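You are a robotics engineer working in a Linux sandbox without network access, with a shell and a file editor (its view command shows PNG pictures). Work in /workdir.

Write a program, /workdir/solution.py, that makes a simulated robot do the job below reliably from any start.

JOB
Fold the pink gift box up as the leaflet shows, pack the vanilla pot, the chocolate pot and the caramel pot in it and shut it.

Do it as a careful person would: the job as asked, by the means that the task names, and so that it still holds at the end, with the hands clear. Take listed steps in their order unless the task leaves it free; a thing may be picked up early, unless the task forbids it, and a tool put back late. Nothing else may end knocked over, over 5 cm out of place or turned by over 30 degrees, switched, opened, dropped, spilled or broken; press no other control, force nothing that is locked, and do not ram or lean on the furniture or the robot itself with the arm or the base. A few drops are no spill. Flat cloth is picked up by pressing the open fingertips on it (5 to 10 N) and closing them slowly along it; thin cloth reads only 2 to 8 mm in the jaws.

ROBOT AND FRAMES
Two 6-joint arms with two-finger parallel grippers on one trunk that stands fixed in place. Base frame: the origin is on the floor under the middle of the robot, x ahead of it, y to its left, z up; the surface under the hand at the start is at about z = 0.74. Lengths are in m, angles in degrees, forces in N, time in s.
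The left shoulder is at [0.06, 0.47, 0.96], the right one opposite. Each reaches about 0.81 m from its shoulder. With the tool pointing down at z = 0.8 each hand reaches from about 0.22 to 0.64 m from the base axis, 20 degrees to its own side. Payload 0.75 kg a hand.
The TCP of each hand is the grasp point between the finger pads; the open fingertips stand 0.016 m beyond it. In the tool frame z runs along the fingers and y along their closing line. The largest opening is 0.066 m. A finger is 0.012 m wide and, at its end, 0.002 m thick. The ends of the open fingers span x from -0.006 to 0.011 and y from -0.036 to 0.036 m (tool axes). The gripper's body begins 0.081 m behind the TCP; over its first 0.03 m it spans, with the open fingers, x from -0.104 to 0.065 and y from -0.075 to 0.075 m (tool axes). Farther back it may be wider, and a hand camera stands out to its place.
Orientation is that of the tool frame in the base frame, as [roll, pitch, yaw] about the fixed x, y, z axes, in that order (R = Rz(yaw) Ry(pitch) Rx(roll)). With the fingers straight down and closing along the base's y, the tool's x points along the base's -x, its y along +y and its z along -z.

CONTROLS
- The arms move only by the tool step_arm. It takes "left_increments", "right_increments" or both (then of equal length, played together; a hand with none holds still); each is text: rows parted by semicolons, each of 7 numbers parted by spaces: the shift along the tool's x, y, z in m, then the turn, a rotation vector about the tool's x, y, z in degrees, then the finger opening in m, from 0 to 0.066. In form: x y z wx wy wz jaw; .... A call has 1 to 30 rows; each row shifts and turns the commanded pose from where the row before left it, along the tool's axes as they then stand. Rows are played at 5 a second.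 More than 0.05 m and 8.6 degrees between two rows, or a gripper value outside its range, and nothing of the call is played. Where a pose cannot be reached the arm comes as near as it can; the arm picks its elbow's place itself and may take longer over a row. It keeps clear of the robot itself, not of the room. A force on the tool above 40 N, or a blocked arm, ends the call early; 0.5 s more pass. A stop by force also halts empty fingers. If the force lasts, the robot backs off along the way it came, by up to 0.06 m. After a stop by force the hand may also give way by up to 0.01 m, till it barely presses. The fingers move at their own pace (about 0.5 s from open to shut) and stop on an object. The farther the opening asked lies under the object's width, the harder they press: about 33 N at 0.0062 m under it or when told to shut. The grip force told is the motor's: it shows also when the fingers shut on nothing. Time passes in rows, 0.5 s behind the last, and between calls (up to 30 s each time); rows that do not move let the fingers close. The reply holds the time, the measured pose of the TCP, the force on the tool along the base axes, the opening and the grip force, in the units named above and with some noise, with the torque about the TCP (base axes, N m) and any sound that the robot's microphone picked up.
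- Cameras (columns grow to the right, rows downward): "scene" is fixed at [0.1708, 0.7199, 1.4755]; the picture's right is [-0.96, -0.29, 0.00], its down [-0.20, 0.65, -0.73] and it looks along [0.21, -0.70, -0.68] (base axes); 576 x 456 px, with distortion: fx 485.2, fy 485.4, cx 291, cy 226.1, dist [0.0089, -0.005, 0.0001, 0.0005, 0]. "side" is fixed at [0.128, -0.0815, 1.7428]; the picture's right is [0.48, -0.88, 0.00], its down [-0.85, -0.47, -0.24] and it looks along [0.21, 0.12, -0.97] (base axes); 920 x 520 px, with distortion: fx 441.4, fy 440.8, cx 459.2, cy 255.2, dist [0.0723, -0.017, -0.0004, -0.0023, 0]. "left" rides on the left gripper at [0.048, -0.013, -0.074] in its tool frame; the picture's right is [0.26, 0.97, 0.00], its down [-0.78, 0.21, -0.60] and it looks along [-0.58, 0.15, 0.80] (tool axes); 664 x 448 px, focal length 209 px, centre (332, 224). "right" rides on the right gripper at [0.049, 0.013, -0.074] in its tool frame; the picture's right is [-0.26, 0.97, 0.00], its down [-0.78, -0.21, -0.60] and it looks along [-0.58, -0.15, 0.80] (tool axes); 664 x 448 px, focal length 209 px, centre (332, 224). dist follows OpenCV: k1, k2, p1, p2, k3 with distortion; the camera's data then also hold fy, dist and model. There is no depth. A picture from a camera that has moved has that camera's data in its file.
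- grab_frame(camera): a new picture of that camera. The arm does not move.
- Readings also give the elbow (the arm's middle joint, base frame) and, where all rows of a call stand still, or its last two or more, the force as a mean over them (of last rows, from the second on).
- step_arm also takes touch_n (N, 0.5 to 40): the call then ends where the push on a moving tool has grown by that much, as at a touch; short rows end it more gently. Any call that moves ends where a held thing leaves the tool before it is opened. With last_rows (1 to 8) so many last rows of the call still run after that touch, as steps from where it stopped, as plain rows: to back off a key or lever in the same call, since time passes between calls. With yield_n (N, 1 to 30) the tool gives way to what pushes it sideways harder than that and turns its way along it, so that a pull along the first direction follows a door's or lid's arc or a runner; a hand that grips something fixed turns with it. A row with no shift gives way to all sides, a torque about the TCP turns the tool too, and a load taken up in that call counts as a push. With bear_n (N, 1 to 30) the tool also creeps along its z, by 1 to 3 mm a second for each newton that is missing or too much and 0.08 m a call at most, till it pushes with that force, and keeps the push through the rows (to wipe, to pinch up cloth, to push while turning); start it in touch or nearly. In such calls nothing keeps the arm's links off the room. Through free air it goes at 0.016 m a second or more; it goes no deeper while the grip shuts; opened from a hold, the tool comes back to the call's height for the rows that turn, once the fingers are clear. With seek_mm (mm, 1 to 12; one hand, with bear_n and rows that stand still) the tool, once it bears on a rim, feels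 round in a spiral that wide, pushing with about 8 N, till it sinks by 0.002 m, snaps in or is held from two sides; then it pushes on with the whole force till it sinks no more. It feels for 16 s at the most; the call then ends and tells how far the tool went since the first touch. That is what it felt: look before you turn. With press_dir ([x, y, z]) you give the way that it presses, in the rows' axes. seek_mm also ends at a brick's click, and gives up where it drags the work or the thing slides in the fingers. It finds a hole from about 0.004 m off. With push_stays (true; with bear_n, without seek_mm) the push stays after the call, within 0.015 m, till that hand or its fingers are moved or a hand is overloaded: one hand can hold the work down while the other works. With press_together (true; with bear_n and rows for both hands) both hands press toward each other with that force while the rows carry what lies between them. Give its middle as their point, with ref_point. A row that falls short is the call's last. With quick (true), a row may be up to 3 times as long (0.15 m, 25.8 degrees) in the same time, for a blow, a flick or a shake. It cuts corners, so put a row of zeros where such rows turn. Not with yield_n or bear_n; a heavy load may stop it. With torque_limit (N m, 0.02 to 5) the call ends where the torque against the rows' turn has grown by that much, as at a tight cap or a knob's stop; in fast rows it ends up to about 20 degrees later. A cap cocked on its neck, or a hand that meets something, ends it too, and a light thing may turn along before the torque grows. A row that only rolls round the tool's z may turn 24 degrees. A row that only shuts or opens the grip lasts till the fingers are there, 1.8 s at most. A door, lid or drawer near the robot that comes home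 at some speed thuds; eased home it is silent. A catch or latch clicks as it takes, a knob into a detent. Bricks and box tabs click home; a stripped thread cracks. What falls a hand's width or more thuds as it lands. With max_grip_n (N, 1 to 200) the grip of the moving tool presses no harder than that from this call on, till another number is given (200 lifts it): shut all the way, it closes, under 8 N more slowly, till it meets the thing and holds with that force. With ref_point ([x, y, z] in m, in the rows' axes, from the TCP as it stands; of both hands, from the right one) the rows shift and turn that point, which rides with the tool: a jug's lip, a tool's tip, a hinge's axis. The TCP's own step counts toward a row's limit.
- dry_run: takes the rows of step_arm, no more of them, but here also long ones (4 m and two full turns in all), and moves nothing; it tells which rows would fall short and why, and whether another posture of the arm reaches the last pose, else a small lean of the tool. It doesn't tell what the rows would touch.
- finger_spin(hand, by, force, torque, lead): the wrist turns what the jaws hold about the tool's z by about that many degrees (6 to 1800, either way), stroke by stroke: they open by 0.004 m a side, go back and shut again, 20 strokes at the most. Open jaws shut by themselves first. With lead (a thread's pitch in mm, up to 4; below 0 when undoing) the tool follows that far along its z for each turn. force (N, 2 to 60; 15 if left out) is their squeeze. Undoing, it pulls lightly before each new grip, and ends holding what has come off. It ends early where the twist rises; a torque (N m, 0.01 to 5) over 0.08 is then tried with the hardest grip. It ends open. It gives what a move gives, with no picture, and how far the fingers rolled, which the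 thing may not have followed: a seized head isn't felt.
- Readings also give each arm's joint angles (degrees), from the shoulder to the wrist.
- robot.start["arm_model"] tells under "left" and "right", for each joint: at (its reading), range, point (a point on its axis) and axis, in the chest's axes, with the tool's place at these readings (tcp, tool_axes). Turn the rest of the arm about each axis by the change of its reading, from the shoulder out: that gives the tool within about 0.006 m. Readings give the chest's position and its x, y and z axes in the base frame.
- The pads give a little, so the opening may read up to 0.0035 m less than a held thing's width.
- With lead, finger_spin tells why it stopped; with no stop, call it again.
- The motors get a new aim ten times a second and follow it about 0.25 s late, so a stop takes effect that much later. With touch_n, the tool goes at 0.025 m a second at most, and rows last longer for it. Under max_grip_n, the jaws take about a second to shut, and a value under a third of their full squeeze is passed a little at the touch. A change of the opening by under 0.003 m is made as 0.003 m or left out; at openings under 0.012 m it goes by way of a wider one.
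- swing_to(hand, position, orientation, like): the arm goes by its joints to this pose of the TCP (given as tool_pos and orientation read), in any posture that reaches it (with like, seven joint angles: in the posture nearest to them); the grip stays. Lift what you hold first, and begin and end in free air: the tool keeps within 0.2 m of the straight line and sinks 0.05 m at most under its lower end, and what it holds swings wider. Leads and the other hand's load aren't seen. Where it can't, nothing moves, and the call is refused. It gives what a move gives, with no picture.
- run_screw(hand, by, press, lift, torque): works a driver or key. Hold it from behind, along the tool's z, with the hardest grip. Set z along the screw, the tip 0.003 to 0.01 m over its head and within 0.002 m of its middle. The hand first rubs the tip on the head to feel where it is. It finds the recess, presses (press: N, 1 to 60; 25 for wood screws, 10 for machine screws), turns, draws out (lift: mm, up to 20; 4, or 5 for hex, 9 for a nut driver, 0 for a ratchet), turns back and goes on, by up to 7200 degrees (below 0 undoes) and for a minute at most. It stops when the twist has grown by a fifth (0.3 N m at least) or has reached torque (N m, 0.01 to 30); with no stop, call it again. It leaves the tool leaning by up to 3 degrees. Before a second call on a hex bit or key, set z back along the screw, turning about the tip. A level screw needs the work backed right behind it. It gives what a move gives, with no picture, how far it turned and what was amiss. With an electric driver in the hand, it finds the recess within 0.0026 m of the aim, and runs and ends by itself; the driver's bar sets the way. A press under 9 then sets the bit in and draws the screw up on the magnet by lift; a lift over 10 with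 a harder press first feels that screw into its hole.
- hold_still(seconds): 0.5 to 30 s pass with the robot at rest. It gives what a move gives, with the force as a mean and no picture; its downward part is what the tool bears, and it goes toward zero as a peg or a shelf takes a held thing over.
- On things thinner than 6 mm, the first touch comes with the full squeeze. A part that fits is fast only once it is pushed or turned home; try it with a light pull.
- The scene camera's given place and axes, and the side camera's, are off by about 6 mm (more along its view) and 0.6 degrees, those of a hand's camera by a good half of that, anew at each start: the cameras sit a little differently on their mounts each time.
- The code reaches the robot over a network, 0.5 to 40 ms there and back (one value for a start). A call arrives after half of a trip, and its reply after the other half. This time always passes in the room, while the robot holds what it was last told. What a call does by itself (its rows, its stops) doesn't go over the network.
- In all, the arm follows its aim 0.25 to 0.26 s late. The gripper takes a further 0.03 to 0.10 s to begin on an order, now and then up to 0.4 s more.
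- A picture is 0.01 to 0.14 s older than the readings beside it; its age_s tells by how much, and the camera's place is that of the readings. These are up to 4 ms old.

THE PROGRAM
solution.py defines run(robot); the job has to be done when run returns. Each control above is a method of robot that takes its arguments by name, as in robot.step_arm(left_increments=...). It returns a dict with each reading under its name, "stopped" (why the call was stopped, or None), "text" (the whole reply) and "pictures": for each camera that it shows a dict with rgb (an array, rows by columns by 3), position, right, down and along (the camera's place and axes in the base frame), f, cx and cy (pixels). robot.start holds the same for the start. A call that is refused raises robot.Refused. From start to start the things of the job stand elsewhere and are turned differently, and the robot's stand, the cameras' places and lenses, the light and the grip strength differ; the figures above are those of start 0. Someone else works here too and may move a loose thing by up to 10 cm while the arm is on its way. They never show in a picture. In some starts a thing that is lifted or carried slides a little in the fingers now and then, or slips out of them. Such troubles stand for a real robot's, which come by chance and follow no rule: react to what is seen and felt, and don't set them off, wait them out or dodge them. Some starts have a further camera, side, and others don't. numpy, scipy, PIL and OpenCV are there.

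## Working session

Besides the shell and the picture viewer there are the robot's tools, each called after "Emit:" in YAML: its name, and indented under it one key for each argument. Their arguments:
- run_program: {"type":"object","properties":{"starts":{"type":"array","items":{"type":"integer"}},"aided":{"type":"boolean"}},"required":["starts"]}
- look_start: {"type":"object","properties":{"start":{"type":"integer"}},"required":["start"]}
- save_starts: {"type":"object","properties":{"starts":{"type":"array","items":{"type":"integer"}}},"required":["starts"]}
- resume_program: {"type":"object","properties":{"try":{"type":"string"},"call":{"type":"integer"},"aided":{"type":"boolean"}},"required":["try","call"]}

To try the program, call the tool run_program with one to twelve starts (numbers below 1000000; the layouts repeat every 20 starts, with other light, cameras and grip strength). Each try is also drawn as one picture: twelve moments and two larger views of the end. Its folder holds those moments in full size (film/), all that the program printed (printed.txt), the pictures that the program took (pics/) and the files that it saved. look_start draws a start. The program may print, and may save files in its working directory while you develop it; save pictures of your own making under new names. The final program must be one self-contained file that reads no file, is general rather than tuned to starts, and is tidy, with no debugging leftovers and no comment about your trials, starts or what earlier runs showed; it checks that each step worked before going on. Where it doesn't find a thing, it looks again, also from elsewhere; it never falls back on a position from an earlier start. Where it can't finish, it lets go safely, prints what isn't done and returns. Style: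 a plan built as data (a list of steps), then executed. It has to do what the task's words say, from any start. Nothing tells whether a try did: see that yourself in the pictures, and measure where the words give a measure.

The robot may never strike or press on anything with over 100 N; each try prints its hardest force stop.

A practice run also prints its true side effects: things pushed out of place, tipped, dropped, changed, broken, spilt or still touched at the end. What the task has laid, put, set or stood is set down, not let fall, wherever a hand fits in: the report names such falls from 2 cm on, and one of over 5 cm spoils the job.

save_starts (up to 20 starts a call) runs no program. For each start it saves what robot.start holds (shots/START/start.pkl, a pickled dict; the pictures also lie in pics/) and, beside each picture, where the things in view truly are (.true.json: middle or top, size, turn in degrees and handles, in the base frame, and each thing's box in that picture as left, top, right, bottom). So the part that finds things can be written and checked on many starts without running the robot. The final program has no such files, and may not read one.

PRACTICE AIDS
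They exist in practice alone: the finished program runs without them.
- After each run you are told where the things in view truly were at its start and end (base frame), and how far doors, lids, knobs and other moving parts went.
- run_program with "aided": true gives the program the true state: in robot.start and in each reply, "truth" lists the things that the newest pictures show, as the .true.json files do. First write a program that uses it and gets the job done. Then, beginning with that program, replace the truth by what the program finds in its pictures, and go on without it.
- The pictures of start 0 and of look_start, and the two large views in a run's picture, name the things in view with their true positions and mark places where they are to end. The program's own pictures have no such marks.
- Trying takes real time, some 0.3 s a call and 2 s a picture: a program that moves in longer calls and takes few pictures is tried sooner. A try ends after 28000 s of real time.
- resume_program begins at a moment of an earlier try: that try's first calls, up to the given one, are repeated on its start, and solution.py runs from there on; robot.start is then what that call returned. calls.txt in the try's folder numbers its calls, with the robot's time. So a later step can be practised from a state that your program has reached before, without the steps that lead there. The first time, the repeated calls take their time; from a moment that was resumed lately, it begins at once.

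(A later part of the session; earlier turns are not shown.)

```bash
cd /workdir && cat src/p1_model.py src/p2_vision.py
```

```text
from collections import namedtuple
from contextlib import suppress

import cv2
import numpy as np
from scipy.signal import fftconvolve
from scipy.spatial import ConvexHull
from scipy.spatial.transform import Rotation

MM = 0.001
HANDS = LEFT, RIGHT = "left", "right"
SIDE, OTHER = {LEFT: -1, RIGHT: 1}, {LEFT: RIGHT, RIGHT: LEFT}
TABLE_Z = 0.74
U, V, W = np.eye(3)
inv, norm = np.linalg.inv, np.linalg.norm


class Trouble(Exception):
    """A move or a look did not go as planned."""


class Slip(Trouble):
    """What was between the fingers has left them."""


# ---------------------------------------------------------------- geometry

def cos(degrees):
    return np.cos(np.radians(degrees))


def sin(degrees):
    return np.sin(np.radians(degrees))


def ramp(first, last, stride):
    """Values after the first up to the last, at most a stride apart."""
    return np.linspace(first, last, int(np.max(np.abs(np.subtract(last, first))) / stride) + 2)[1:]


def unit(v):
    v = np.asarray(v, float)
    return v / (norm(v, axis=-1, keepdims=True) + 1e-12)


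def turn(rotvec):
    return cv2.Rodrigues(np.asarray(rotvec, float))[0]


def turn_of(matrix):
    return Rotation.from_matrix(matrix[:3, :3]).as_rotvec()


def frame(position=(0, 0, 0), axes=np.eye(3)):
    pose = np.eye(4)
    pose[:3, :3], pose[:3, 3] = axes, position
    return pose


def hinge(point, axis, angle):
    axes = turn(axis * angle)
    return frame(point - axes @ point, axes)


def apply(pose, points):
    return np.asarray(points) @ pose[:3, :3].T + pose[:3, 3]


def twists_of(pose):
    """Six rows (spin, velocity): shifts along the pose's axes, then turns about them."""
    axes = pose[:3, :3].T
    return np.block([[np.zeros((3, 3)), axes], [axes, np.cross(pose[:3, 3], axes)]])


def nudge(six):
    return frame(six[:3], turn(six[3:]))


def lattice(*values):
    return np.stack(np.meshgrid(*values, indexing="ij"), -1).reshape(-1, len(values)).astype(float)


# ---------------------------------------------------------------- the box
# Box frame: u to the right, v to the back, w up, from the table under the floor's middle.

CARD = 1.5 * MM


class Panel:
    def __init__(self, name, parent, outline, mirror=(1, 1)):
        """The outline (mm, on the flat blank) begins with the crease to the parent."""
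        self.name, self.parent = name, parent
        flat = np.array(outline, float) * mirror * MM
        self.outline = np.c_[flat, np.full(len(flat), CARD / 2)]
        self.middle = self.outline.mean(0)
        along = unit(np.roll(self.outline, -1, 0) - self.outline)
        outward = np.cross(along, W)
        self.outward = outward * np.sign(((self.outline - self.middle) * outward).sum(1))[:, None]
        self.pivot, self.axis = self.outline[0], np.cross(-self.outward[0], W)

    def covers(self, points):
        return (points @ self.outward.T <= (self.outline * self.outward).sum(1)).all(-1)


def make_panels():
    wall = [(-103.5, 51), (103.5, 51), (103.5, 106.8), (-103.5, 106.8)]
    ear = [(103.5, 53.8), (103.5, 105), (126, 104.7), (151, 90.3), (151, 56.5), (148.5, 54)]
    wing = [(97.5, 202), (97.5, 108), (110, 112), (124, 121.5), (136.5, 136), (146.8, 153), (146.8, 185)]
    tuck = [(94.2, 206), (94.2, 238), (91.5, 247), (85, 254), (76, 257)]
    panels = [
        Panel("floor", None, [(-105.8, -51), (105.8, -51), (105.8, 51), (-105.8, 51)]),
        Panel("front", "floor", wall, (1, -1)),
        Panel("back", "floor", wall),
        Panel("lid", "back", [(-97.5, 106.8), (97.5, 106.8), (97.5, 206), (-97.5, 206)]),
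        Panel("tuck", "lid", [(-94.2, 206)] + tuck + [(-u, v) for u, v in tuck[:0:-1]]),
    ]
    for side, s in zip(HANDS, (-1, 1)):
        panels += [
            Panel(side + " front ear", "front", ear, (s, -1)),
            Panel(side + " back ear", "back", ear, (s, 1)),
            Panel(side + " outer", "floor", [(105.8, -51.5), (105.8, 51.5), (161.7, 51.5), (161.7, -51.5)], (s, 1)),
            Panel(side + " top", side + " outer", [(161.7, -49), (161.7, 49), (166.7, 49), (166.7, -49)], (s, 1)),
            Panel(side + " inner", side + " top", [(166.7, -49), (166.7, 49), (221, 46), (221, -46)], (s, 1)),
            Panel(side + " wing", "lid", wing, (s, 1)),
        ]
    return panels


PANELS = make_panels()
INDEX = {p.name: i for i, p in enumerate(PANELS)}
BROAD = np.array([not p.name.endswith("top") for p in PANELS[1:]])


def make_carries():
    """carries[i, j]: folding panel i takes panel j along."""
    carries = np.eye(len(PANELS), dtype=bool)
    for j, panel in enumerate(PANELS[1:], 1):
        carries[:, j] |= carries[:, INDEX[panel.parent]]
    return carries


CARRIES = make_carries()


def panel_poses(base, angles):
    poses = [base]
    for panel, angle in zip(PANELS[1:], angles):
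        poses.append(poses[INDEX[panel.parent]] @ hinge(panel.pivot, panel.axis, angle))
    return np.array(poses)


def make_rims(spacing=4 * MM):
    """Points along all panel borders: place, outward way, panel, and the panel joined there (or -1)."""
    rims = []
    for i, panel in enumerate(PANELS):
        for k, (a, b) in enumerate(zip(panel.outline, np.roll(panel.outline, -1, 0))):
            count = int(norm(b - a) / spacing)
            for share in (np.arange(count) + 0.5) / max(count, 1):
                point = a + share * (b - a)
                probe = point + panel.outward[k] * 0.5 * MM
                joined = [j for j, other in enumerate(PANELS) if j != i and other.covers(probe)]
                thumb_notch = panel.name == "front" and k == 2 and abs(point[0]) < 11 * MM
                tab = panel.name.endswith("inner") and k == 2 and abs(point[1]) < 10 * MM
                if not (thumb_notch or tab):
                    rims.append((point, panel.outward[k], i, joined[0] if joined else -1))
    return [np.array(column) for column in zip(*rims)]


def make_faces(spacing=7 * MM):
    """Points spread over the blank, and the panel of each."""
    steps = np.arange(-40, 40) * spacing
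    points = lattice(steps, steps, [CARD / 2])
    owners = np.array([panel.covers(points) for panel in PANELS])
    return points[owners.any(0)], owners.argmax(0)[owners.any(0)]


RIM_POINT, RIM_OUT, RIM_PANEL, RIM_JOINED = make_rims()
FACE_POINT, FACE_PANEL = make_faces()


def folded(poses, points, panels):
    """Where points of the flat blank lie when its panels have these poses."""
    return np.einsum("nij,nj->ni", poses[panels, :3, :3], points) + poses[panels, :3, 3]


def ray_hits(poses, eye, points):
    """For each panel and point: where the ray from the eye meets the panel (1 at the point), else inf."""
    hits = np.full((len(PANELS), len(points)), np.inf)
    for i, (panel, pose) in enumerate(zip(PANELS, poses)):
        back = inv(pose)
        start = apply(back, eye)
        way = apply(back, points) - start
        reach = (CARD / 2 - start[2]) / (way[:, 2] + 1e-12)
        inside = panel.covers(start + reach[:, None] * way) & (reach > 0)
        hits[i, inside] = reach[inside]
    return hits


# ---------------------------------------------------------------- the pots

POT_RADIUS, CAP_RADIUS, POT_HEIGHT, BOARD_HEIGHT = 24.5 * MM, 23.5 * MM, 43 * MM, 10 * MM
RING = np.c_[cos(np.arange(0, 360, 15)), sin(np.arange(0, 360, 15)), np.zeros(24)]
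POT_SKIN = np.vstack([RING * POT_RADIUS, RING * POT_RADIUS / 2, RING * POT_RADIUS - POT_HEIGHT * W])


# ---------------------------------------------------------------- the robot

TIP = frame(np.array([3.3, 0, 17.5]) * MM)
FINGER = np.array([(8.3, 0, 17.5), (-1.6, 0, 17.5), (8.3, 2.5, 17.5), (-1.6, 2.5, 17.5), (20, 26.5, -38),
                   (-22, 26.5, -38), (-27, 7, -50), (-27, 27, -50), (25, 7.5, -54), (25, 27, -54)]) * MM
CARRIAGE = lattice((-20, 20), (7.5, 28), (-54, -71)) * MM
BODY = [lattice((-30, 28), (-75, 75), (-81, -105)) * MM, lattice((-104, -55), (-22, 22), (-85, -140)) * MM,
        lattice((-60, 30), (-28, 28), (-100, -190)) * MM, lattice((30, 65), (-26, 26), (-66, -98)) * MM]
FINGER_EDGES = np.array([[(-2.8, 0.5, 14.2), (-23.8, 6.4, -42.4)], [(6.3, 0.2, 17.5), (0.4, 0.2, 17.5)],
                         [(8.4, 4.2, 15.0), (14.5, 16.8, -14.9)]]) * MM
JAW_PLANES = [ConvexHull(part).equations for part in (FINGER, CARRIAGE)]
BODY_PLANES = [np.unique(ConvexHull(part).equations.round(6), axis=0) for part in BODY]
NEAREST_X = 0.175


def hand_parts(jaw):
    """The hand's convex parts in the tool frame: two fingers, their carriages, then the body."""
    return [(part + (0, jaw / 2, 0)) * (1, s, 1) for part in (FINGER, CARRIAGE) for s in (-1, 1)] + BODY


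def clearance(tool, jaw, points):
    """The least gap between a hand and these points, the table or the robot's own base."""
    local = apply(inv(tool), points)
    beside = np.c_[local[:, 0], np.abs(local[:, 1]) - jaw / 2, local[:, 2]]
    pairs = [(beside, planes) for planes in JAW_PLANES] + [(local, planes) for planes in BODY_PLANES]
    lowest = apply(tool, np.vstack(hand_parts(jaw))).min(0)
    return min(lowest[0] - NEAREST_X, lowest[2] - TABLE_Z,
               *((planes[:, :3] @ near.T + planes[:, 3:]).max(0).min() for near, planes in pairs))


class Chain:
    """The six moving joints of one arm."""
    JOINTS = [0, 1, 3, 4, 5, 6]

    def __init__(self, model, chest):
        self.rest = np.radians(model["at"])[self.JOINTS]
        self.limits = np.radians(model["range"])[self.JOINTS]
        self.safe_limits = self.limits + np.radians([3, -3])
        self.safe_limits[[2, 4], 0] = np.radians([22, 6])
        self.points = apply(chest, np.array(model["point"])[self.JOINTS])
        self.axes = unit(np.array(model["axis"])[self.JOINTS]) @ chest[:3, :3].T
        self.tool = chest @ frame(model["tcp"], Rotation.from_matrix(np.transpose(model["tool_axes"])).as_matrix())

    def forward(self, joints):
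        """Tool pose, and a point and the axis of each joint."""
        pose, points, axes = np.eye(4), [], []
        for point, axis, angle in zip(self.points, self.axes, joints - self.rest):
            points.append(apply(pose, point))
            axes.append(pose[:3, :3] @ axis)
            pose = pose @ hinge(point, axis, angle)
        return pose @ self.tool, np.array(points), np.array(axes)

    def solve(self, goal, joints, safe=False):
        """Joint angles near the given ones for a tool pose, and by how much they miss it (m).
        Safe ones keep off the joints' ends, the stretched elbow and the straight wrist."""
        joints, limits = np.array(joints, float), self.safe_limits if safe else self.limits
        for _ in range(50):
            pose, points, axes = self.forward(joints)
            miss = np.r_[goal[:3, 3] - pose[:3, 3], 0.2 * turn_of(goal[:3, :3] @ pose[:3, :3].T)]
            if norm(miss) < 2e-5:
                break
            jacobian = np.vstack([np.cross(axes, pose[:3, 3] - points).T, 0.2 * axes.T])
            step = jacobian.T @ np.linalg.solve(jacobian @ jacobian.T + 2e-5 * np.eye(6), miss)
            joints = np.clip(joints + step * min(1, 0.25 / np.abs(step).max()), *limits.T)
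        return joints, norm(miss)

    def posture(self, goal):
        """Joint angles for a tool pose, with the elbow up and the wrist unflipped."""
        way = goal[:3, 3] - 0.15 * goal[:3, 2] - self.points[0]
        side = np.sign(self.points[0][1])
        seed = np.r_[-side * np.arctan2(way[1], way[0]), np.radians([25, 100, 0, 55, 0])]
        seed[5] = turn_of(inv(self.forward(seed)[0]) @ goal) @ self.tool[:3, :3].T @ self.axes[5]
        tries = [self.solve(goal, seed + (0, 0, 0, 0, 0, shift), True) for shift in (0, -2 * np.pi * np.sign(seed[5]))]
        return min(tries, key=lambda found: found[1])[0]
from p1_model import *


# ---------------------------------------------------------------- seeing

class Picture:
    """One camera picture, with the arms' state at that moment."""

    def __init__(self, camera, data, joints, jaws):
        self.camera, self.rgb, self.joints, self.jaws = camera, data["rgb"], joints, jaws
        axes = Rotation.from_matrix(np.c_[data["right"], data["down"], data["along"]]).as_matrix()
        self.told = frame(data["position"], axes)
        self.focal = np.array([data["f"], data.get("fy", data["f"])])
        self.centre = np.array([data["cx"], data["cy"]]) - 0.5
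        self.lens = data.get("dist", np.zeros(5))
        self.size = np.array(self.rgb.shape[1::-1])
        red, green, blue = cv2.split(np.log(cv2.GaussianBlur(self.rgb.astype(np.float32), (0, 0), 0.7) + 8))
        self.light = (red + green + blue) / 3
        self.hue = cv2.merge([red - green, blue - green])
        self.pink = self.pinkness()
        self.colour = cv2.merge([self.light, red - green, blue - green])
        self.clear, self.matches = None, np.zeros((0, 2), int)

    def pinkness(self):
        """0 to 1 for each pixel, scaled to the card's colour in this picture."""
        magenta, blue = self.hue.sum(2), self.hue[..., 1]
        sure = (magenta > 0.25) & (blue > 0.03) & (self.hue[..., 0] > 0.1) & (self.light > 4.2)
        level = np.median(magenta[sure]) if sure.sum() > 200 else 0.45
        return np.clip((magenta + 0.1) / (0.85 * level + 0.1), 0, 1).astype(np.float32)

    def project(self, pose, points):
        local = apply(inv(pose), points)
        depth = local[..., 2]
        x, y = np.moveaxis(np.clip(local[..., :2] / np.maximum(depth, 1e-3)[..., None], -30, 30), -1, 0)
        k1, k2, p1, p2, _ = self.lens
        r2 = np.minimum(x * x + y * y, 2.5)
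        gain = 1 + k1 * r2 + k2 * r2 * r2
        bent = np.stack([x * gain + 2 * p1 * x * y + p2 * (r2 + 2 * x * x),
                         y * gain + 2 * p2 * x * y + p1 * (r2 + 2 * y * y)], -1)
        return bent * self.focal + self.centre, depth

    def ray(self, pose, pixels):
        matrix = np.array([[self.focal[0], 0, self.centre[0]], [0, self.focal[1], self.centre[1]], [0, 0, 1]])
        flat = cv2.undistortPoints(np.array(pixels, float).reshape(-1, 1, 2), matrix, np.array(self.lens, float))
        return np.c_[flat[:, 0], np.ones(len(flat))] @ pose[:3, :3].T

    def fill(self, mask, pose, points, value=1):
        """Paint the convex hull of the points, cut off in front of the lens."""
        depth = apply(inv(pose), points)[:, 2] - 0.008
        ahead, behind = depth > 0, depth <= 0
        if ahead.any():
            share = depth[ahead][:, None] / (depth[ahead][:, None] - depth[behind])
            cuts = points[ahead][:, None] + share[..., None] * (points[behind] - points[ahead][:, None])
            pixels = self.project(pose, np.vstack([points[ahead], cuts.reshape(-1, 3)]))[0]
            cv2.fillConvexPoly(mask, cv2.convexHull(np.round(pixels).astype(np.int32)), value)


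def sample(image, pixels, outside=0.0):
    pixels = np.asarray(pixels, np.float32)
    shape = pixels.shape[:-1]
    pixels = pixels.reshape(shape[0], -1, 2)
    values = cv2.remap(image, pixels, None, cv2.INTER_LINEAR, borderMode=cv2.BORDER_CONSTANT, borderValue=outside)
    return values.reshape(shape + image.shape[2:])
< truncated lines 343-453 >
...ure.joints[hand]), hand_parts(picture.jaws[hand])
            for part in parts[:5] if hand == picture.camera else parts:
                picture.fill(mask, eye, apply(tool, part))
            if hand != picture.camera:
                points = self.chains[hand].forward(picture.joints[hand] + self.x[self.OFFSETS[hand]])[1]
                cube = lattice(*[(-0.033, 0.033)] * 3)
                for a, b in ((1, 2), (2, 4), (4, 5)):
                    picture.fill(mask, eye, np.vstack([points[a] + cube, points[b] + cube]))
        for cap in pots:
            picture.fill(mask, eye, cap + POT_SKIN)
        return (1 - cv2.dilate(mask, np.ones((7, 7), np.uint8))).astype(np.float32)

    def rims_in_view(self, picture, only=None):
        """The visible border points: place, pixel, way across the edge, panel, and whether card lies behind."""
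        eye, poses = self.eye(picture), self.poses()
        keep = np.ones(len(RIM_PANEL), bool) if only is None else only[RIM_PANEL]
        panel, joined, pose = RIM_PANEL[keep], RIM_JOINED[keep], poses[RIM_PANEL[keep]]
        point = folded(poses, RIM_POINT[keep], panel)
        out, normal = np.einsum("nij,nj->ni", pose[:, :3, :3], RIM_OUT[keep]), pose[:, :3, 2]
        sight = unit(eye[:3, 3] - point)
        facing = (sight * normal).sum(1)
        other = poses[joined][:, :3, 2]
        flat = (joined >= 0) & ((normal * other).sum(1) > np.cos(np.radians(25)))
        hollow = (joined >= 0) & (facing > 0) & ((sight * other).sum(1) > 0)
        hits = ray_hits(poses, eye[:3, 3], point - out * MM)
        hits[panel, np.arange(len(panel))] = np.inf
        point = point + np.sign(facing)[:, None] * normal * CARD / 2
        pixel, depth = picture.project(eye, point)
        along = unit(picture.project(eye, point + np.cross(out, normal) * MM)[0] - pixel)
        across = np.c_[along[:, 1], -along[:, 0]]
        across *= np.sign(((picture.project(eye, point + out * MM)[0] - pixel) * across).sum(1))[:, None]
        seen = (~flat & ~hollow & (hits.min(0) > 1) & (np.abs(facing) > 0.05) & (depth > 0.02)
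                & (np.abs(pixel - picture.size / 2) < picture.size / 2 - 3).all(1))
        point, pixel, across, panel, depth = (a[seen] for a in (point, pixel, across, panel, depth))
        if not seen.any():
            return point, pixel, across, panel, np.zeros(0, bool)
        beyond = eye[:3, 3] + picture.ray(eye, pixel + 3 * across) * depth[:, None]
        return point, pixel, across, panel, np.isfinite(ray_hits(poses, eye[:3, 3], beyond).min(0))

    @staticmethod
    def edge_scores(picture, pixel, across, on_card, offsets):
        """How much each place along each search line looks like a border of the card."""
        step = offsets[1] - offsets[0]
        gap = int(round(2.5 / step))
        wide = offsets[0] + step * (np.arange(len(offsets) + gap) - gap / 2)
        line = pixel[:, None] + wide[None, :, None] * across[:, None]
        side = np.c_[across[:, 1], -across[:, 0]][:, None] * 1.5
        pink, light = (sum(sample(image, line + k * side) for k in (-1, 0, 1)) / 3
                       for image in (picture.pink, picture.light))
        free = sample(picture.clear, line) > 0.99
        usable = free[:, gap:] & free[:, :-gap]
        colour = np.maximum(pink[:, :-gap] - pink[:, gap:], 0)
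        shade = np.abs(light[:, :-gap] - light[:, gap:]) * (pink[:, :-gap] > 0.55)
        return np.where(on_card[:, None], np.tanh(shade * 5), colour) * usable, usable

    @staticmethod
    def leverage(picture, eye, point, across):
        """Rows that turn a twist of the point into its shift in pixels across the edge."""
        pixel = picture.project(eye, point)[0]
        slope = np.stack([((picture.project(eye, point + d * 1e-5)[0] - pixel) * across).sum(1) / 1e-5
                          for d in np.eye(3)], 1)
        return np.c_[np.cross(point, slope), slope]

    def box_rows(self, picture, point, across, panel):
        name, eye, poses = picture.camera, self.eye(picture), self.poses()
        lever = self.leverage(picture, eye, point, across)
        rows = np.zeros((len(point), len(self.x)))
        rows[:, :3] = lever[:, 3:]
        rows[:, 3:6] = lever @ twists_of(self.desk())[3:].T
        for i, fold in enumerate(PANELS[1:], 1):
            axis = poses[i][:3, :3] @ fold.axis
            rows[:, 5 + i] = lever @ np.r_[axis, np.cross(apply(poses[i], fold.pivot), axis)] * CARRIES[i, panel]
        rows[:, self.MOUNT[name]] = -lever @ twists_of(eye).T
        if name in HANDS:
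            tool, points, axes = self.chains[name].forward(picture.joints[name] + self.x[self.OFFSETS[name]])
            rows[:, self.OFFSETS[name]] = -lever @ np.c_[axes, np.cross(points, axes)].T
            rows[:, self.PLAY[name]] = -lever @ twists_of(tool).T
        return rows

    def window(self, rows, cov, widest):
        return np.clip(2.5 * np.sqrt(((rows @ cov) * rows).sum(1)), 3, widest)

    def measure_box(self, picture, cov, widest):
        point, pixel, across, panel, on_card = self.rims_in_view(picture)
        if not len(point):
            return np.zeros((0, len(self.x))), np.zeros(0), np.zeros(0), np.zeros(0)
        rows = self.box_rows(picture, point, across, panel)
        window = self.window(rows, cov, widest)
        offsets = np.arange(-np.ceil(window.max()), np.ceil(window.max()) + 0.1, 0.5)
        score, usable = self.edge_scores(picture, pixel, across, on_card, offsets)
        shift, peak = strongest(score, offsets, window)
        weight = (peak > 0.25) * np.where(on_card, 0.5, 1.0) * np.minimum(peak * 2, 1)
        picture.matches = np.c_[panel, (weight > 0) & (np.abs(shift) < 2)][usable[:, len(offsets) // 2] & ~on_card]
        return rows, shift, weight, window

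    def measure_fingers(self, picture, cov, widest):
        """The fingers' own edges tell how the hand's camera sits on its mount."""
        hand = picture.camera
        eye, tool = self.eye(picture), self.tool(hand, picture.joints[hand])
        share = np.linspace(0, 1, 10)[:, None]
        jaw = np.array([0, picture.jaws[hand] / 2, 0])
        parts = [(((a + share * (b - a)) + jaw) * (1, s, 1), np.tile((b - a) * (1, s, 1), (10, 1)),
                  np.tile((jaw + (2 * MM, 4 * MM, -8 * MM)) * (1, s, 1), (10, 1)))
                 for a, b in FINGER_EDGES for s in (-1, 1)]
        point, along, core = (np.vstack(column) for column in zip(*parts))
        pixel = picture.project(eye, apply(tool, point))[0]
        along = unit(picture.project(eye, apply(tool, point + along * 0.01))[0] - pixel)
        across = np.c_[along[:, 1], -along[:, 0]]
        across *= np.sign(((pixel - picture.project(eye, apply(tool, core))[0]) * across).sum(1))[:, None]
        rows = np.zeros((len(point), len(self.x)))
        rows[:, self.MOUNT[hand]] = -self.leverage(picture, eye, apply(tool, point), across) @ twists_of(eye).T
        window = self.window(rows, cov, widest)
        offsets = np.arange(-np.ceil(window.max()), np.ceil(window.max()) + 0.1, 0.5)
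        red = cv2.GaussianBlur(picture.rgb[..., 0].astype(np.float32), (0, 0), 0.6)
        inner, outer = (sample(red, pixel[:, None] + (offsets + d)[None, :, None] * across[:, None]) for d in (-1, 1))
        shift, peak = strongest(np.maximum(outer - inner, 0), offsets, window)
        return rows, shift, (peak > 25) * 2.0, window

    def fit(self, pictures, measure, widths):
        """Iterated, outlier-proof update of the belief from the edges that measure finds."""
        prior, cov = self.x.copy(), self.cov.copy()
        scale = np.sqrt(np.diag(cov))
        known = inv(cov / np.outer(scale, scale))
        for widest in widths:
            rows, shift, weight, window = (np.concatenate(c) for c in zip(*(measure(p, cov, widest) for p in pictures)))
            rows, change = rows * scale, np.zeros(len(scale))
            for tightness in (1.0, 0.7, 0.45, 0.3, 0.3, 0.3):
                slack = np.maximum(window * tightness, 0.8)
                trust = weight / (1 + ((shift - rows @ change) / slack) ** 2) ** 2 / (4 * slack ** 2)
                total = known + rows.T @ (rows * trust[:, None])
                change = np.linalg.solve(total, rows.T @ (trust * shift) - known @ ((self.x - prior) / scale))
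            self.x = self.x + change * scale
        self.cov = inv(total) * np.outer(scale, scale)
        self.cov = (self.cov + self.cov.T) / 2

    def seat_camera(self, picture):
        self.fit([picture], self.measure_fingers, (20, 10, 5, 3, 3))

    def update(self, pictures, widest=30):
        """Fit the belief to the pictures. Gives the share of the box's outline that is where it is believed."""
        for picture in pictures:
            if picture.camera in HANDS:
                self.reset(self.PLAY[picture.camera], self.PLAY_SPREAD, 0)
            picture.clear = self.clear_view(picture, self.pots.values())
        widths = [w for w in (45, 45, 30, 30, 20, 20, 12, 12, 7, 5, 3, 3, 3) if w <= widest]
        self.fit(pictures, self.measure_box, widths)
        matches = np.concatenate([picture.matches[:, 1] for picture in pictures])
        return (matches.sum() + 8) / (len(matches) + 8)

    # ---- searching

    def search_box(self, pictures, cell=5 * MM, layer=15 * MM):
        """Put the box, folded as believed, where on the table it covers the most pink."""
        shape = apply(inv(self.desk()), self.faces())[::3]
        xs, ys, rim = np.arange(-0.12, 0.86, cell), np.arange(-0.5, 0.72, cell), 60
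        zs = TABLE_Z + np.arange(0, shape[:, 2].max() + layer, layer)
        points = lattice(xs, ys, zs).reshape(len(xs), len(ys), len(zs), 3)
        worth = sum(sample((2 * p.pink - 1.1) * self.clear_view(p), p.project(self.eye(p), points)[0]) for p in pictures)
        worth, found = np.ascontiguousarray(np.moveaxis(worth, 2, 0)), []
        for yaw in np.radians(np.arange(-180, 1, 3)):
            cells = np.round(shape @ turn(yaw * W).T / (cell, cell, layer)).astype(int)
            cover = sum(worth[max(k, 0), rim + i:i - rim, rim + j:j - rim] for i, j, k in cells)
            i, j = np.unravel_index(cover.argmax(), cover.shape)
            found.append((cover.max(), xs[rim + i], ys[rim + j], yaw))
        self.reset([0, 1, 5], [10 * MM, 10 * MM, np.radians(3)], max(found)[1:])

    def agreement(self, picture):
        """How well the belief fits the picture: borders that are there, less card that is not."""
        pixel, depth = picture.project(self.eye(picture), self.faces())
        missing = (sample(picture.pink, pixel) < 0.4) * sample(picture.clear, pixel)
        score = -0.5 * missing[depth > 0.02].sum()
        _, pixel, across, _, on_card = self.rims_in_view(picture)
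        if len(pixel):
            edges, usable = self.edge_scores(picture, pixel, across, on_card, np.arange(-2, 2.1, 0.5))
            score += ((edges.max(1) - 0.3) * usable.all(1)).sum()
        return score

    def locate(self, pictures, likely, former):
        """Update the belief after work on some folds. Each lies at its likely angle or, if that doesn't fit,
        is sought from there to its former ones."""
        start = self.belief()

        def trial(angles):
            self.believe(start)
            for name, angle in angles.items():
                self.expect(name, angle, 5)
            match = self.update(pictures)
            odds = sum(3 * np.log(1 + ((self.angle(name) - angle) / 8) ** 2) for name, angle in likely.items())
            found = np.concatenate([picture.matches for picture in pictures])
            return Fit(sum(map(self.agreement, pictures)) - odds, match, self.belief(), found)

        best = trial(likely)
        for name in sorted(likely, key=INDEX.get):
            own = best.found[best.found[:, 0] == INDEX[name], 1]
            if len(own) < 12 or own.mean() < 0.85 or best.match < 0.8:
                self.believe(best.belief)
                angles, span = {other: self.angle(other) for other in likely}, np.r_[former[name], likely[name]]
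                others = [trial({**angles, name: angle}) for angle in ramp(span.min() - 20, span.max() + 12, 13)]
                best = max([best] + others, key=lambda fit: fit.score)
        self.believe(best.belief)
        return best

    def strays(self, fit):
        return [p.name for p, loose in zip(PANELS[1:], self.loose) if loose and fit.shows(p.name) < 0.2]

    def relocate(self, pictures, likely, former):
        """Like locate, for a box that is not as believed: search the whole table, then each stray fold's whole range.
        What is found that way counts only if it fits well."""
        before = self.belief()
        best = self.locate(pictures, likely, former)
        for guess, other in [(likely, former), (former, likely)][:(best.match < self.LEAST_MATCH) * (1 + bool(likely))]:
            self.believe(before)
            for name, angle in guess.items():
                self.expect(name, angle, 5)
            self.search_box(pictures)
            fit = self.locate(pictures, guess, other)
            if fit.score > best.score and fit.shows("floor") > 0.5 and fit.found[:, 1].sum() > 60:
                best = fit
        for name in self.strays(best):
            if best.shows(name) < 0.2:
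                self.believe(best.belief)
                fit = self.locate(pictures, {name: self.angle(name)}, {name: (-75 if name == "lid" else 0, 95)})
                if fit.score > best.score and fit.shows(name) > 0.55:
                    best = fit
        self.believe(best.belief)
        return best

    def caps_in(self, picture, middle, reach, least):
        """Pot caps around a point and at its height: round edges with a smooth inside."""
        steps = np.arange(-reach - 0.03, reach + 0.03, MM)
        points = middle + lattice(steps, steps, [0]).reshape(len(steps), len(steps), 3)
        pixel, depth = picture.project(self.eye(picture), points)
        colour = cv2.GaussianBlur(sample(picture.colour, pixel), (0, 0), 0.8)
        clear = sample(self.clear_view(picture), pixel) * (depth > 0.02)
        down, right = np.gradient(colour, axis=(0, 1))
        power = (down ** 2 + right ** 2).sum(2)
        edge = ((down + 1j * right) ** 2).sum(2) / (power + 0.015 ** 2) * clear
        offset = np.arange(-28, 29)[:, None] + 1j * np.arange(-28, 29)
        ring, disc = np.exp(-(np.abs(offset) - CAP_RADIUS / MM) ** 2), np.abs(offset) < 20

        def gather(image, kernel):
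            return fftconvolve(image, kernel / np.abs(kernel).sum(), "same").real

        rim = gather(edge, ring * np.exp(-2j * np.angle(offset))) / np.maximum(gather(clear, ring), 0.75)
        score = (rim - gather(np.where(clear > 0.5, power / (power + 0.06 ** 2), 0.3), disc)) * clear
        peaks = (score > least) & (score == cv2.dilate(score, np.ones((25, 25))))
        peaks &= np.abs(points - middle).max(2) <= reach
        own = cv2.blur(colour, (15, 15))
        return [Cap(score[i, j], points[i, j], own[i, j]) for i, j in np.argwhere(peaks)]
```

```bash
cd /workdir && sed -n 60,185p src/p2_vision.py
```

```text
    shape = pixels.shape[:-1]
    pixels = pixels.reshape(shape[0], -1, 2)
    values = cv2.remap(image, pixels, None, cv2.INTER_LINEAR, borderMode=cv2.BORDER_CONSTANT, borderValue=outside)
    return values.reshape(shape + image.shape[2:])


def strongest(score, offsets, window):
    """Sub-pixel place and height of the best peak in each row, near ones preferred."""
    rows = np.arange(len(score))[:, None]
    near = np.exp(-0.5 * (offsets / (0.7 * window[:, None])) ** 2) * (np.abs(offsets) <= window[:, None])
    best = (score * near).argmax(1)[:, None]
    around = np.clip(best + np.arange(-3, 4), 0, len(offsets) - 1)
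    peak = score[rows, around].max(1)
    weight = np.maximum(score[rows, around] - 0.5 * peak[:, None], 0) + 1e-9
    return (weight * offsets[around]).sum(1) / weight.sum(1), peak


class Fit(namedtuple("Fit", "score match belief found")):
    """A belief fitted to pictures, with the share of the outline that they show, and each border point's panel and fate."""

    def shows(self, name):
        """The share of the borders that this fold carries which are found; nan if few are in view."""
        own = self.found[CARRIES[INDEX[name], self.found[:, 0]], 1]
        return own.mean() if len(own) >= 20 else np.nan


Cap = namedtuple("Cap", "score place colour")


class Tracker:
    """One Gaussian estimate of the box's place and folds, the joints' offsets and the cameras' mounts."""
    BOX, FOLDS = np.arange(6), np.arange(6, 22)
    OFFSETS = {"left": np.arange(22, 28), "right": np.arange(28, 34)}
    PLAY = {"left": np.arange(34, 40), "right": np.arange(40, 46)}
    MOUNT = {name: np.arange(46, 52) + 6 * i for i, name in enumerate(("left", "right", "scene", "side"))}
    PLAY_SPREAD = np.r_[[0.6 * MM] * 3, np.radians([0.15] * 3)]
    LEAST_MATCH = 0.68

    def __init__(self, chains):
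        self.chains, self.pots, self.loose = chains, {}, BROAD.copy()
        self.x, spread = np.zeros(70), np.full(70, 1e-4)
        self.x[2], spread[2] = TABLE_Z, 1 * MM
        for hand in HANDS:
            spread[self.OFFSETS[hand]] = np.radians([0.9, 0.6, 0.9, 1.8, 2.0, 2.0])
            spread[self.PLAY[hand]] = self.PLAY_SPREAD
            spread[self.MOUNT[hand]] = np.r_[[3.5 * MM] * 3, np.radians([0.25] * 3)]
        for name in ("scene", "side"):
            spread[self.MOUNT[name]] = np.r_[5 * MM, 5 * MM, 12 * MM, np.radians([0.5] * 3)]
        self.cov = np.diag(spread ** 2)

    # ---- what is believed

    def box(self):
        return frame(self.x[:3], turn((0, 0, self.x[5])) @ turn((self.x[3], self.x[4], 0)))

    def desk(self):
        """The box's frame as it would lie flat on the table."""
        return frame(self.x[:3], turn((0, 0, self.x[5])))

    def poses(self):
        return panel_poses(self.box(), self.x[self.FOLDS])

    def faces(self):
        return folded(self.poses(), FACE_POINT, FACE_PANEL)

    def angle(self, name):
        return np.degrees(self.x[5 + INDEX[name]])

    def tool(self, hand, joints):
        return self.chains[hand].forward(joints + self.x[self.OFFSETS[hand]])[0] @ nudge(self.x[self.PLAY[hand]])

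    def eye(self, picture):
        name = picture.camera
        if name not in HANDS:
            return picture.told @ nudge(self.x[self.MOUNT[name]])
        mount = inv(self.chains[name].forward(picture.joints[name])[0]) @ picture.told
        return self.tool(name, picture.joints[name]) @ mount @ nudge(self.x[self.MOUNT[name]])

    # ---- changing the belief by hand

    def belief(self):
        return self.x.copy(), self.cov.copy()

    def believe(self, belief):
        self.x, self.cov = (part.copy() for part in belief)

    def reset(self, indices, spread, values=None):
        self.cov[indices, :] = self.cov[:, indices] = 0
        self.cov[indices, indices] = np.square(spread)
        if values is not None:
            self.x[indices] = values

    def expect(self, name, angle, spread):
        self.reset(5 + INDEX[name], np.radians(spread), np.radians(angle))

    def lock(self, name, angle):
        self.expect(name, angle, 0.7)
        self.loose[INDEX[name] - 1] = False

    def bent_folds(self):
        return [p.name for p, loose in zip(PANELS[1:], self.loose) if loose and abs(self.angle(p.name)) > 8]

    def loosen(self, shift):
        """The box may have slid by about that much (m), and its loose folds may have crept."""
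        self.cov[[0, 1, 5], [0, 1, 5]] += np.square([shift, shift, shift / 0.12])
        creep = np.where(np.abs(self.x[self.FOLDS]) > np.radians(8), 1.5, 0.6) * self.loose
        self.cov[self.FOLDS, self.FOLDS] += np.radians(creep) ** 2

    # ---- measuring

    def clear_view(self, picture, pots=()):
        """1 where neither an arm nor one of these pots can be in the picture."""
        eye, mask = self.eye(picture), np.zeros(picture.size[::-1], np.uint8)
        for hand in HANDS:
            tool, parts = self.tool(hand, picture.joints[hand]), hand_parts(picture.jaws[hand])
            for part in parts[:5] if hand == picture.camera else parts:
                picture.fill(mask, eye, apply(tool, part))
            if hand != picture.camera:
                points = self.chains[hand].forward(picture.joints[hand] + self.x[self.OFFSETS[hand]])[1]
                cube = lattice(*[(-0.033, 0.033)] * 3)
                for a, b in ((1, 2), (2, 4), (4, 5)):
                    picture.fill(mask, eye, np.vstack([points[a] + cube, points[b] + cube]))
        for cap in pots:
            picture.fill(mask, eye, cap + POT_SKIN)
        return (1 - cv2.dilate(mask, np.ones((7, 7), np.uint8))).astype(np.float32)
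```

```bash
cd /workdir && cat src/p3_arm.py src/p4_worker.py
```

```text
from p2_vision import *


# ---------------------------------------------------------------- moving

# A waypoint: the true pose of the fingertips' middle, the opening, and the force (N) to push with.
Spot = namedtuple("Spot", "pose jaw push", defaults=(None, np.zeros(3)))
JOINT_STIFFNESS = np.array([75, 240, 300, 60, 140, 15])
SAG = np.radians([0, -0.125, -0.1, -0.42, -0.2, -1.2])
FRICTION = np.radians([[0.16, 0.28, 0.25, 0.2, 0.21, 0.13], [0, 0.06, 0.04, 0, 0, 0]])


def between(a, b, share):
    return frame(a[:3, 3] + share * (b[:3, 3] - a[:3, 3]), a[:3, :3] @ turn(share * turn_of(inv(a) @ b)))


def distance(a, b, step, swing):
    """How many steps of that length (m) and swing (degrees) lie between two poses."""
    return max(norm(a[:3, 3] - b[:3, 3]) / step, np.degrees(norm(turn_of(inv(a) @ b))) / swing)


class Arm:
    """One arm: its readings, and commands that lead it by as much as its joints' friction holds it back."""

    def __init__(self, hand, chain, start):
        self.hand, self.chain, self.lag = hand, chain, np.zeros((2, 6))
        self.read(start)
        self.command, self.jaw, self.push, self.aim = self.pose, self.width, np.zeros(3), self.joints

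    def read(self, reply):
        hand = self.hand
        axes = Rotation.from_euler("xyz", reply[hand + "_orientation"], degrees=True).as_matrix()
        self.pose = frame(reply[hand + "_tool_pos"], axes)
        self.joints = self.chain.solve(self.pose, np.radians(reply[hand + "_joint angles"])[Chain.JOINTS])[0]
        self.width, self.grip = reply[hand + "_gripper_width"], reply[hand + "_grasp_force"]
        self.force = np.array(reply[hand + "_wrist_force"])

    def dead_band(self, joints):
        """Least and greatest lead of the command at which each joint stays at rest."""
        tool, points, axes = self.chain.forward(joints)
        masses = [(0.35 * points[1] + 0.65 * points[2], 0.9, 2), ((points[2] + points[3]) / 2, 0.32, 3),
                  ((points[3] + points[4]) / 2, 0.41, 4), ((points[4] + points[5]) / 2, 0.12, 5),
                  (apply(tool, (-0.02, 0, -0.105)), 0.95, 6)]
        load = np.array([sum(m * np.cross(c - points[j], (0, 0, -9.81)) @ axes[j] for c, m, k in masses if j < k)
                         for j in range(6)])
        sag, friction = SAG * load, FRICTION[0] + FRICTION[1] * np.abs(load)
        return np.array([sag - friction, sag + friction]) + self.lag

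    def give(self, joints, push):
        """How far the joints yield when the fingertips push with that force."""
        tool, points, axes = self.chain.forward(joints)
        return np.cross(axes, (tool @ TIP)[:3, 3] - points) @ push / JOINT_STIFFNESS

    def origin(self):
        """Where the next move begins: a pushing arm goes on from its aim, a free one from where it is."""
        return self.aim if self.push.any() else self.joints

    def astray(self):
        return norm((self.chain.forward(self.aim)[0] - self.pose)[:3, 3])

    def rows(self, path, before):
        """Text rows for a path of (joint angles, jaw, push) that begins at the given joint angles."""
        before = before + self.give(before, self.push)
        lead = self.chain.solve(self.command, before)[0] - before
        rows = []
        for self.aim, self.jaw, self.push in path:
            give = self.give(self.aim, self.push)
            joints = self.aim + give
            low, high = self.dead_band(joints)
            lead = np.clip(np.clip(lead, low, high) + 6 * (joints - before) + 0.4 * give, low, high)
            pose = self.chain.forward(joints + lead)[0]
            pose = between(self.command, pose, 1 / max(1, distance(self.command, pose, 0.048, 8.4)))
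            step = inv(self.command) @ pose
            rows.append(" ".join("%.6f" % n for n in (*step[:3, 3], *np.degrees(turn_of(step)), self.jaw)))
            self.command, before = pose, joints
        self.leading = (lead - low) / (high - low)
        return "; ".join(rows)

    def learn(self):
        """After a free move: what is left of the error is the joints' sag in this posture."""
        if np.abs(self.aim - self.joints).max() < np.radians(1.5):
            share = 0.2 + 0.5 * np.array([1 - self.leading, self.leading])
            lag = np.clip(self.lag + share * (self.aim - self.joints), -0.01, 0.01)
            low, high = self.dead_band(self.joints) - self.lag + lag
            self.lag = lag + np.outer([-0.5, 0.5], np.maximum(np.radians(0.1) - (high - low), 0))


class Rig:
    """The robot, moved in terms of where its fingertips truly are."""

    def __init__(self, robot):
        self.robot, start = robot, robot.start
        chest = frame(start["chest position"], np.transpose(start["chest axes"]))
        self.chains = {h: Chain(start["arm_model"][h], chest) for h in HANDS}
        self.arms = {h: Arm(h, self.chains[h], start) for h in HANDS}
        self.tracker = Tracker(self.chains)
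        self.reply, self.clicks = start, 0

    def take(self, reply):
        self.reply = reply
        self.clicks += any(line.startswith("heard") and "click" in line for line in reply["text"].splitlines())
        for arm in self.arms.values():
            arm.read(reply)

    def wait(self, seconds):
        self.take(self.robot.hold_still(seconds=seconds))

    def anchor(self, hand):
        """Rows only shift the commanded pose. A swing to where the hand is makes that pose known."""
        arm = self.arms[hand]
        goal = arm.chain.forward(arm.joints + arm.dead_band(arm.joints).mean(0))[0]
        try:
            self.take(self.robot.swing_to(
                hand=hand, position=goal[:3, 3].tolist(), like=self.reply[hand + "_joint angles"],
                orientation=Rotation.from_matrix(goal[:3, :3]).as_euler("xyz", True).tolist()))
        except self.robot.Refused:
            goal = arm.pose
        arm.command, arm.aim, arm.push = goal, arm.joints, np.zeros(3)

    def picture(self, camera):
        data = self.robot.grab_frame(camera=camera)["pictures"][camera]
        return Picture(camera, data, {h: a.joints for h, a in self.arms.items()},
                       {h: a.width for h, a in self.arms.items()})

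    def tip(self, hand):
        """True pose of the point midway between the fingertips."""
        return self.tracker.tool(hand, self.arms[hand].joints) @ TIP

    def joints_for(self, hand, tip, near):
        tracker = self.tracker
        offsets, play = tracker.x[tracker.OFFSETS[hand]], nudge(tracker.x[tracker.PLAY[hand]])
        joints, miss = self.chains[hand].solve(tip @ inv(TIP) @ inv(play), near + offsets, safe=True)
        return joints - offsets, miss

    def straight_path(self, hand, way, step=25 * MM, swing=5.5):
        """Joint angles, opening and push, row by row through the waypoints; and the worst miss."""
        arm, path, worst = self.arms[hand], [], 0
        joints = arm.origin()
        here = Spot(self.tracker.tool(hand, joints) @ TIP, arm.jaw, arm.push)
        for spot in way:
            spot = spot._replace(jaw=here.jaw if spot.jaw is None else spot.jaw)
            count = int(max(distance(here.pose, spot.pose, step, swing), norm(spot.push - here.push) / 6)) + 1
            for share in np.arange(1, count + 1) / count:
                goal, miss = self.joints_for(hand, between(here.pose, spot.pose, share), joints)
                parts, worst = int(np.degrees(np.abs(goal - joints).max()) / 12) + 1, max(worst, miss)
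                path += [(q, spot.jaw, here.push + share * (spot.push - here.push))
                         for q in np.linspace(joints, goal, parts + 1)[1:]]
                joints = goal
            here = spot
        return path, worst

    def joint_path(self, hand, way):
        """Like straight_path, but each joint turns evenly: for long ways through free air."""
        arm, path = self.arms[hand], []
        joints, jaw = arm.origin(), arm.jaw
        for spot in way:
            tool = spot.pose @ inv(TIP)
            alike = distance(arm.chain.forward(joints)[0], tool, 0.15, 12) < 1
            goal, miss = self.joints_for(hand, spot.pose, joints if alike else arm.chain.posture(tool))
            poses = [arm.chain.forward(q)[0] for q in np.linspace(joints, goal, 9)]
            count = int(max(8 * max(distance(a, b, 30 * MM, 6.5) for a, b in zip(poses, poses[1:])),
                            np.degrees(np.abs(goal - joints).max()) / 12)) + 1
            jaw = jaw if spot.jaw is None else spot.jaw
            path += [(q, jaw, np.zeros(3)) for q in np.linspace(joints, goal, count + 1)[1:]]
            joints = goal
        return path, miss

    def send(self, **arguments):
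        """One step_arm call. If it doesn't run its course, both commanded poses have to be made known again."""
        try:
            self.take(self.robot.step_arm(**arguments))
            stopped = self.reply["stopped"]
        except self.robot.Refused as refusal:
            stopped = str(refusal)
        if stopped or any(arm.astray() > 45 * MM for arm in self.arms.values()):
            for hand in HANDS:
                self.anchor(hand)
            raise (Slip if "left the tool" in str(stopped) else Trouble)(stopped or "an arm is held up")

    def play(self, paths, free=False, **options):
        """Play the hands' paths together. After a free move, one that touches nothing firm, the arms learn."""
        count = max(len(path) for path in paths.values())
        paths = {hand: path + path[-1:] * (count - len(path)) for hand, path in paths.items()}
        for first in range(0, count, 30):
            rows = {}
            for hand, path in paths.items():
                arm = self.arms[hand]
                rows[hand + "_increments"] = arm.rows(path[first:first + 30], arm.aim if first else arm.origin())
            self.send(**rows, **options)
        if free:
            for hand in paths:
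                self.arms[hand].learn()
from p3_arm import *


# ---------------------------------------------------------------- working at the box

def tool_axes(yaw=0.0, lean_u=0.0, lean_v=0.0):
    """Tool axes in the box frame. At yaw 0 the jaws close along u with the camera in front;
    the leans (degrees) tip the gripper's body toward +u and +v."""
    return turn(np.radians([-lean_v, lean_u, 0.0])) @ turn(np.radians(yaw + 90) * W) @ np.diag([-1.0, 1, -1])


def axes_from(body, camera):
    """Tool axes with the gripper's body in one direction from the tips, and its camera toward another."""
    z = -unit(body)
    x = unit(camera - z * (camera @ z))
    return np.c_[x, np.cross(z, x), z]


def jaw_line(axes, toward):
    """The closing line of the jaws, pointing that way."""
    return axes[:, 1] * np.sign(axes[:, 1] @ toward)


class Aim(namedtuple("Aim", "point axes jaw push", defaults=(None, 0))):
    """A waypoint in the box frame (mm): the point midway between the fingertips, the tool's axes,
    the opening (None keeps it) and the push (N; a number pushes down)."""

    def moved(self, u=0, v=0, w=0):
        return self._replace(point=np.add(self.point, (u, v, w)))

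    def back(self, length):
        return self._replace(point=self.point - length * self.axes[:, 2])

    def opened(self, jaw):
        return self._replace(jaw=jaw)

    def pushing(self, push):
        return self._replace(push=push)


class Worker(Rig):
    """Moves and looks, all relative to the box."""
    PARKING = {LEFT: (0.31, 0.39, 0.90), RIGHT: (0.31, -0.15, 0.92)}

    def __init__(self, robot):
        super().__init__(robot)
        self.engaged, self.packed = dict.fromkeys(HANDS), set()
        for hand in HANDS:
            self.anchor(hand)

    def angle(self, name):
        return self.tracker.angle(name)

    def width(self, hand):
        return self.arms[hand].width / MM

    def spot(self, aim):
        desk = self.tracker.desk()
        push = -aim.push * W if np.isscalar(aim.push) else desk[:3, :3] @ aim.push
        return Spot(desk @ frame(np.multiply(aim.point, MM), aim.axes), None if aim.jaw is None else aim.jaw * MM, push)

    def aim_at(self, pose):
        pose = inv(self.tracker.desk()) @ pose
        return Aim(pose[:3, 3] / MM, pose[:3, :3])

    def here(self, hand):
        return self.aim_at(self.tip(hand))

    def gap_to(self, hand, aim):
        return norm(self.here(hand).point - aim.point)

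    def reaches(self, hand, aim):
        pose = self.spot(aim).pose
        return self.joints_for(hand, pose, self.chains[hand].posture(pose @ inv(TIP)))[1] < MM

    # ---- moving

    def both(self, ways, step=25, swing=5.5, slack=5, **options):
        """Straight moves of one or both hands through their aims, in steps of that many mm and degrees."""
        paths = {}
        for hand, way in ways.items():
            paths[hand], miss = self.straight_path(hand, [self.spot(aim) for aim in way], step * MM, swing)
            if miss > slack * MM:
                raise Trouble(f"the {hand} hand cannot reach there")
        self.play(paths, **options)

    def go(self, hand, *aims, **options):
        self.both({hand: aims}, **options)

    def glide(self, hand, *aims, **options):
        """A move that meets nothing but air or a loose flap."""
        self.go(hand, *aims, free=True, **options)

    def feel_way(self, hand, *aims, **options):
        """Glide, and make sure that nothing has held the hand up."""
        way = unit(aims[-1].point - self.here(hand).point)
        self.glide(hand, *aims, **options)
        if (aims[-1].point - self.here(hand).point) @ way > 8.5:
            raise Trouble(f"something is in the {hand} hand's way")

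    def settle(self, hand, *aims, tries=1, **options):
        """Glide, then make good what is left of the error."""
        self.glide(hand, *aims, **options)
        for _ in range(tries):
            if self.gap_to(hand, aims[-1]) > 0.8:
                self.glide(hand, aims[-1])

    def squeeze(self, hand, jaw, rows=4, **options):
        """Move the jaws alone."""
        arm = self.arms[hand]
        arm.jaw = jaw * MM
        self.send(**{hand + "_increments": "; ".join([f"0 0 0 0 0 0 {arm.jaw:.4f}"] * rows)}, **options)

    def pinch(self, hands, aim_for):
        """Shut the jaws on a sheet of card, and check that it is between them."""
        self.both({hand: [aim_for(hand).opened(jaw) for jaw in (22, 12, 4, 0, 0, 0)] for hand in hands}, max_grip_n=200)
        for hand in hands:
            self.engaged[hand] = "pinch"
            if not 0.4 < self.width(hand) < 4:
                raise Trouble(f"the {hand} hand missed the card")

    def bear_down(self, hand, aim, reading):
        """Push down harder and harder, till the force reads that much or something clicks."""
        push, clicks = 12, self.clicks
        for _ in range(5):
            self.go(hand, *[aim.pushing(push)] * 4)
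            missing = reading - norm(self.arms[hand].force)
            if missing < 2 or self.clicks > clicks:
                break
            push += min(0.6 * missing, 7)

    def withdraw(self, hand, length=70, wider=16):
        """Open the jaws a little and draw the hand back along its fingers."""
        if self.engaged[hand]:
            self.engaged[hand] = None
            here, jaw = self.here(hand), min(self.width(hand) + wider, 66)
            self.go(hand, here.opened(jaw), here, here.back(10), here.back(length), slack=np.inf, max_grip_n=200)

    def obstacles(self, hand):
        other = self.arms[OTHER[hand]]
        parts = np.vstack([(part[:, None] + part).reshape(-1, 3) / 2 for part in hand_parts(other.width)])
        return np.vstack([self.tracker.faces(), apply(self.tracker.tool(other.hand, other.joints), parts)]
                         + [cap + POT_SKIN for cap in self.tracker.pots.values()])

    def parking(self, hand):
        axes = turn(-np.pi / 2 * W) @ tool_axes(0, -8 if hand == LEFT else 8)
        return self.aim_at(frame(self.PARKING[hand], axes)).opened(66)

    def travel(self, hand, aim):
        """A long way through free air, by the shortest of some routes that keeps well off everything."""
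        self.withdraw(hand)
        other = OTHER[hand]
        if not self.engaged[other] and SIDE[hand] * (aim.point - self.here(other).point)[0] < 110:
            self.park(other)
        here, points, best = self.here(hand), self.obstacles(hand), (np.inf, None)
        for detour, height in lattice((0, 1), (0, 100, 140, 180, 220)):
            rise, drop = (a.moved(w=max(height - a.point[2], 0)) for a in (here, aim))
            way = [rise] + [self.parking(hand)] * int(detour) + [drop, aim]
            path, miss = self.joint_path(hand, [self.spot(a) for a in way])
            if miss > 5 * MM:
                continue
            gaps = np.array([clearance(self.tracker.tool(hand, joints), jaw, points) for joints, jaw, _ in path]) / MM
            best = min(best, (len(path) + (np.maximum(20 - gaps, 0) ** 2).sum() / 10, path), key=lambda b: b[0])
            if gaps.min() > 20:
                break
        if best[1] is None:
            raise Trouble(f"the {hand} hand cannot reach there")
        self.play({hand: best[1]}, free=True)
        if self.gap_to(hand, aim) > 6:
            self.anchor(hand)
            self.glide(hand, aim)

    def park(self, hand):
        if self.gap_to(hand, self.parking(hand)) > 20:
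            self.travel(hand, self.parking(hand))

    def approach(self, hand, aim, folds=()):
        """Travel to a place near the work and look from there; follow the box if it has moved."""
        for _ in range(3):
            self.travel(hand, aim)
            self.look(hand, folds={name: self.angle(name) for name in folds})
            if self.gap_to(hand, aim) < 15:
                return
        raise Trouble("the box keeps moving")

    def hold_floor(self, hand, aim):
        """Pin the box to the table with one shut hand."""
        if self.engaged[hand] != "floor" or self.gap_to(hand, aim) > 8:
            self.travel(hand, aim.moved(w=100).pushing(0))
            self.engaged[hand] = "floor"
            self.glide(hand, aim.moved(w=14).pushing(0))
            self.go(hand, aim.moved(w=0.5).pushing(0), aim, step=6)

    def slide_box(self, place, press, drag=0.0):
        """With both hands on it, slide the box to a place (x, y), squared to the robot."""
        tracker = self.tracker
        goal = frame((*place, tracker.x[2]), turn(-np.pi / 2 * W))
        holds = {hand: self.here(hand) for hand in HANDS}
        for _ in range(2):
            start = tracker.desk()
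            shares = np.linspace(0, 1, int(distance(start, goal, 5 * MM, 1.5)) + 2)
            paths = {}
            for hand, hold in holds.items():
                local = frame(hold.point * MM, hold.axes)
                push = unit((goal @ local - start @ local)[:3, 3]) * drag - press * W
                way = [Spot(between(start, goal, share) @ local, None, push) for share in shares]
                paths[hand] = self.straight_path(hand, way + [Spot(goal @ local, None, -press * W)])[0]
            self.play(paths)
            left, right = (self.tip(hand)[:3, 3] for hand in HANDS)
            span, held = right - left, holds[RIGHT].point - holds[LEFT].point
            yaw = np.arctan2(span[1], span[0]) - np.arctan2(held[1], held[0])
            middle = (left + right - turn(yaw * W) @ (holds[LEFT].point + holds[RIGHT].point) * MM) / 2
            tracker.reset([0, 1, 5], [3 * MM, 3 * MM, 0.03], [*middle[:2], yaw])
            if distance(tracker.desk(), goal, 4 * MM, 1.5) < 1:
                break

    # ---- looking

    def look(self, *cameras, folds=()):
        """Bring the belief up to date. Folds that were just worked on come with their likely angles.
        If the box is not as believed, all cameras look for it. Gives the first camera's picture."""
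        tracker, pictures = self.tracker, [self.picture(camera) for camera in cameras]
        tracker.loosen(2 * MM)
        likely, former, before = dict(folds), {name: self.angle(name) for name in folds}, tracker.belief()
        fit = tracker.locate(pictures, likely, former)
        if fit.match < tracker.LEAST_MATCH or tracker.strays(fit):
            pictures += [self.picture(camera) for camera in (*HANDS, "scene") if camera not in cameras]
            tracker.believe(before)
            if tracker.relocate(pictures, likely, former).match < 0.35:
                tracker.believe(before)
                raise Trouble("the box is not in sight")
        return pictures[0]

    def inspect(self, hand, **folds):
        """After work on some folds: draw back and see where they have come to rest."""
        self.withdraw(hand)
        if self.width(hand) < 60:
            self.glide(hand, self.here(hand).opened(66), slack=np.inf)
        self.look(hand, "scene", folds={name.replace("_", " "): angle for name, angle in folds.items()})
```

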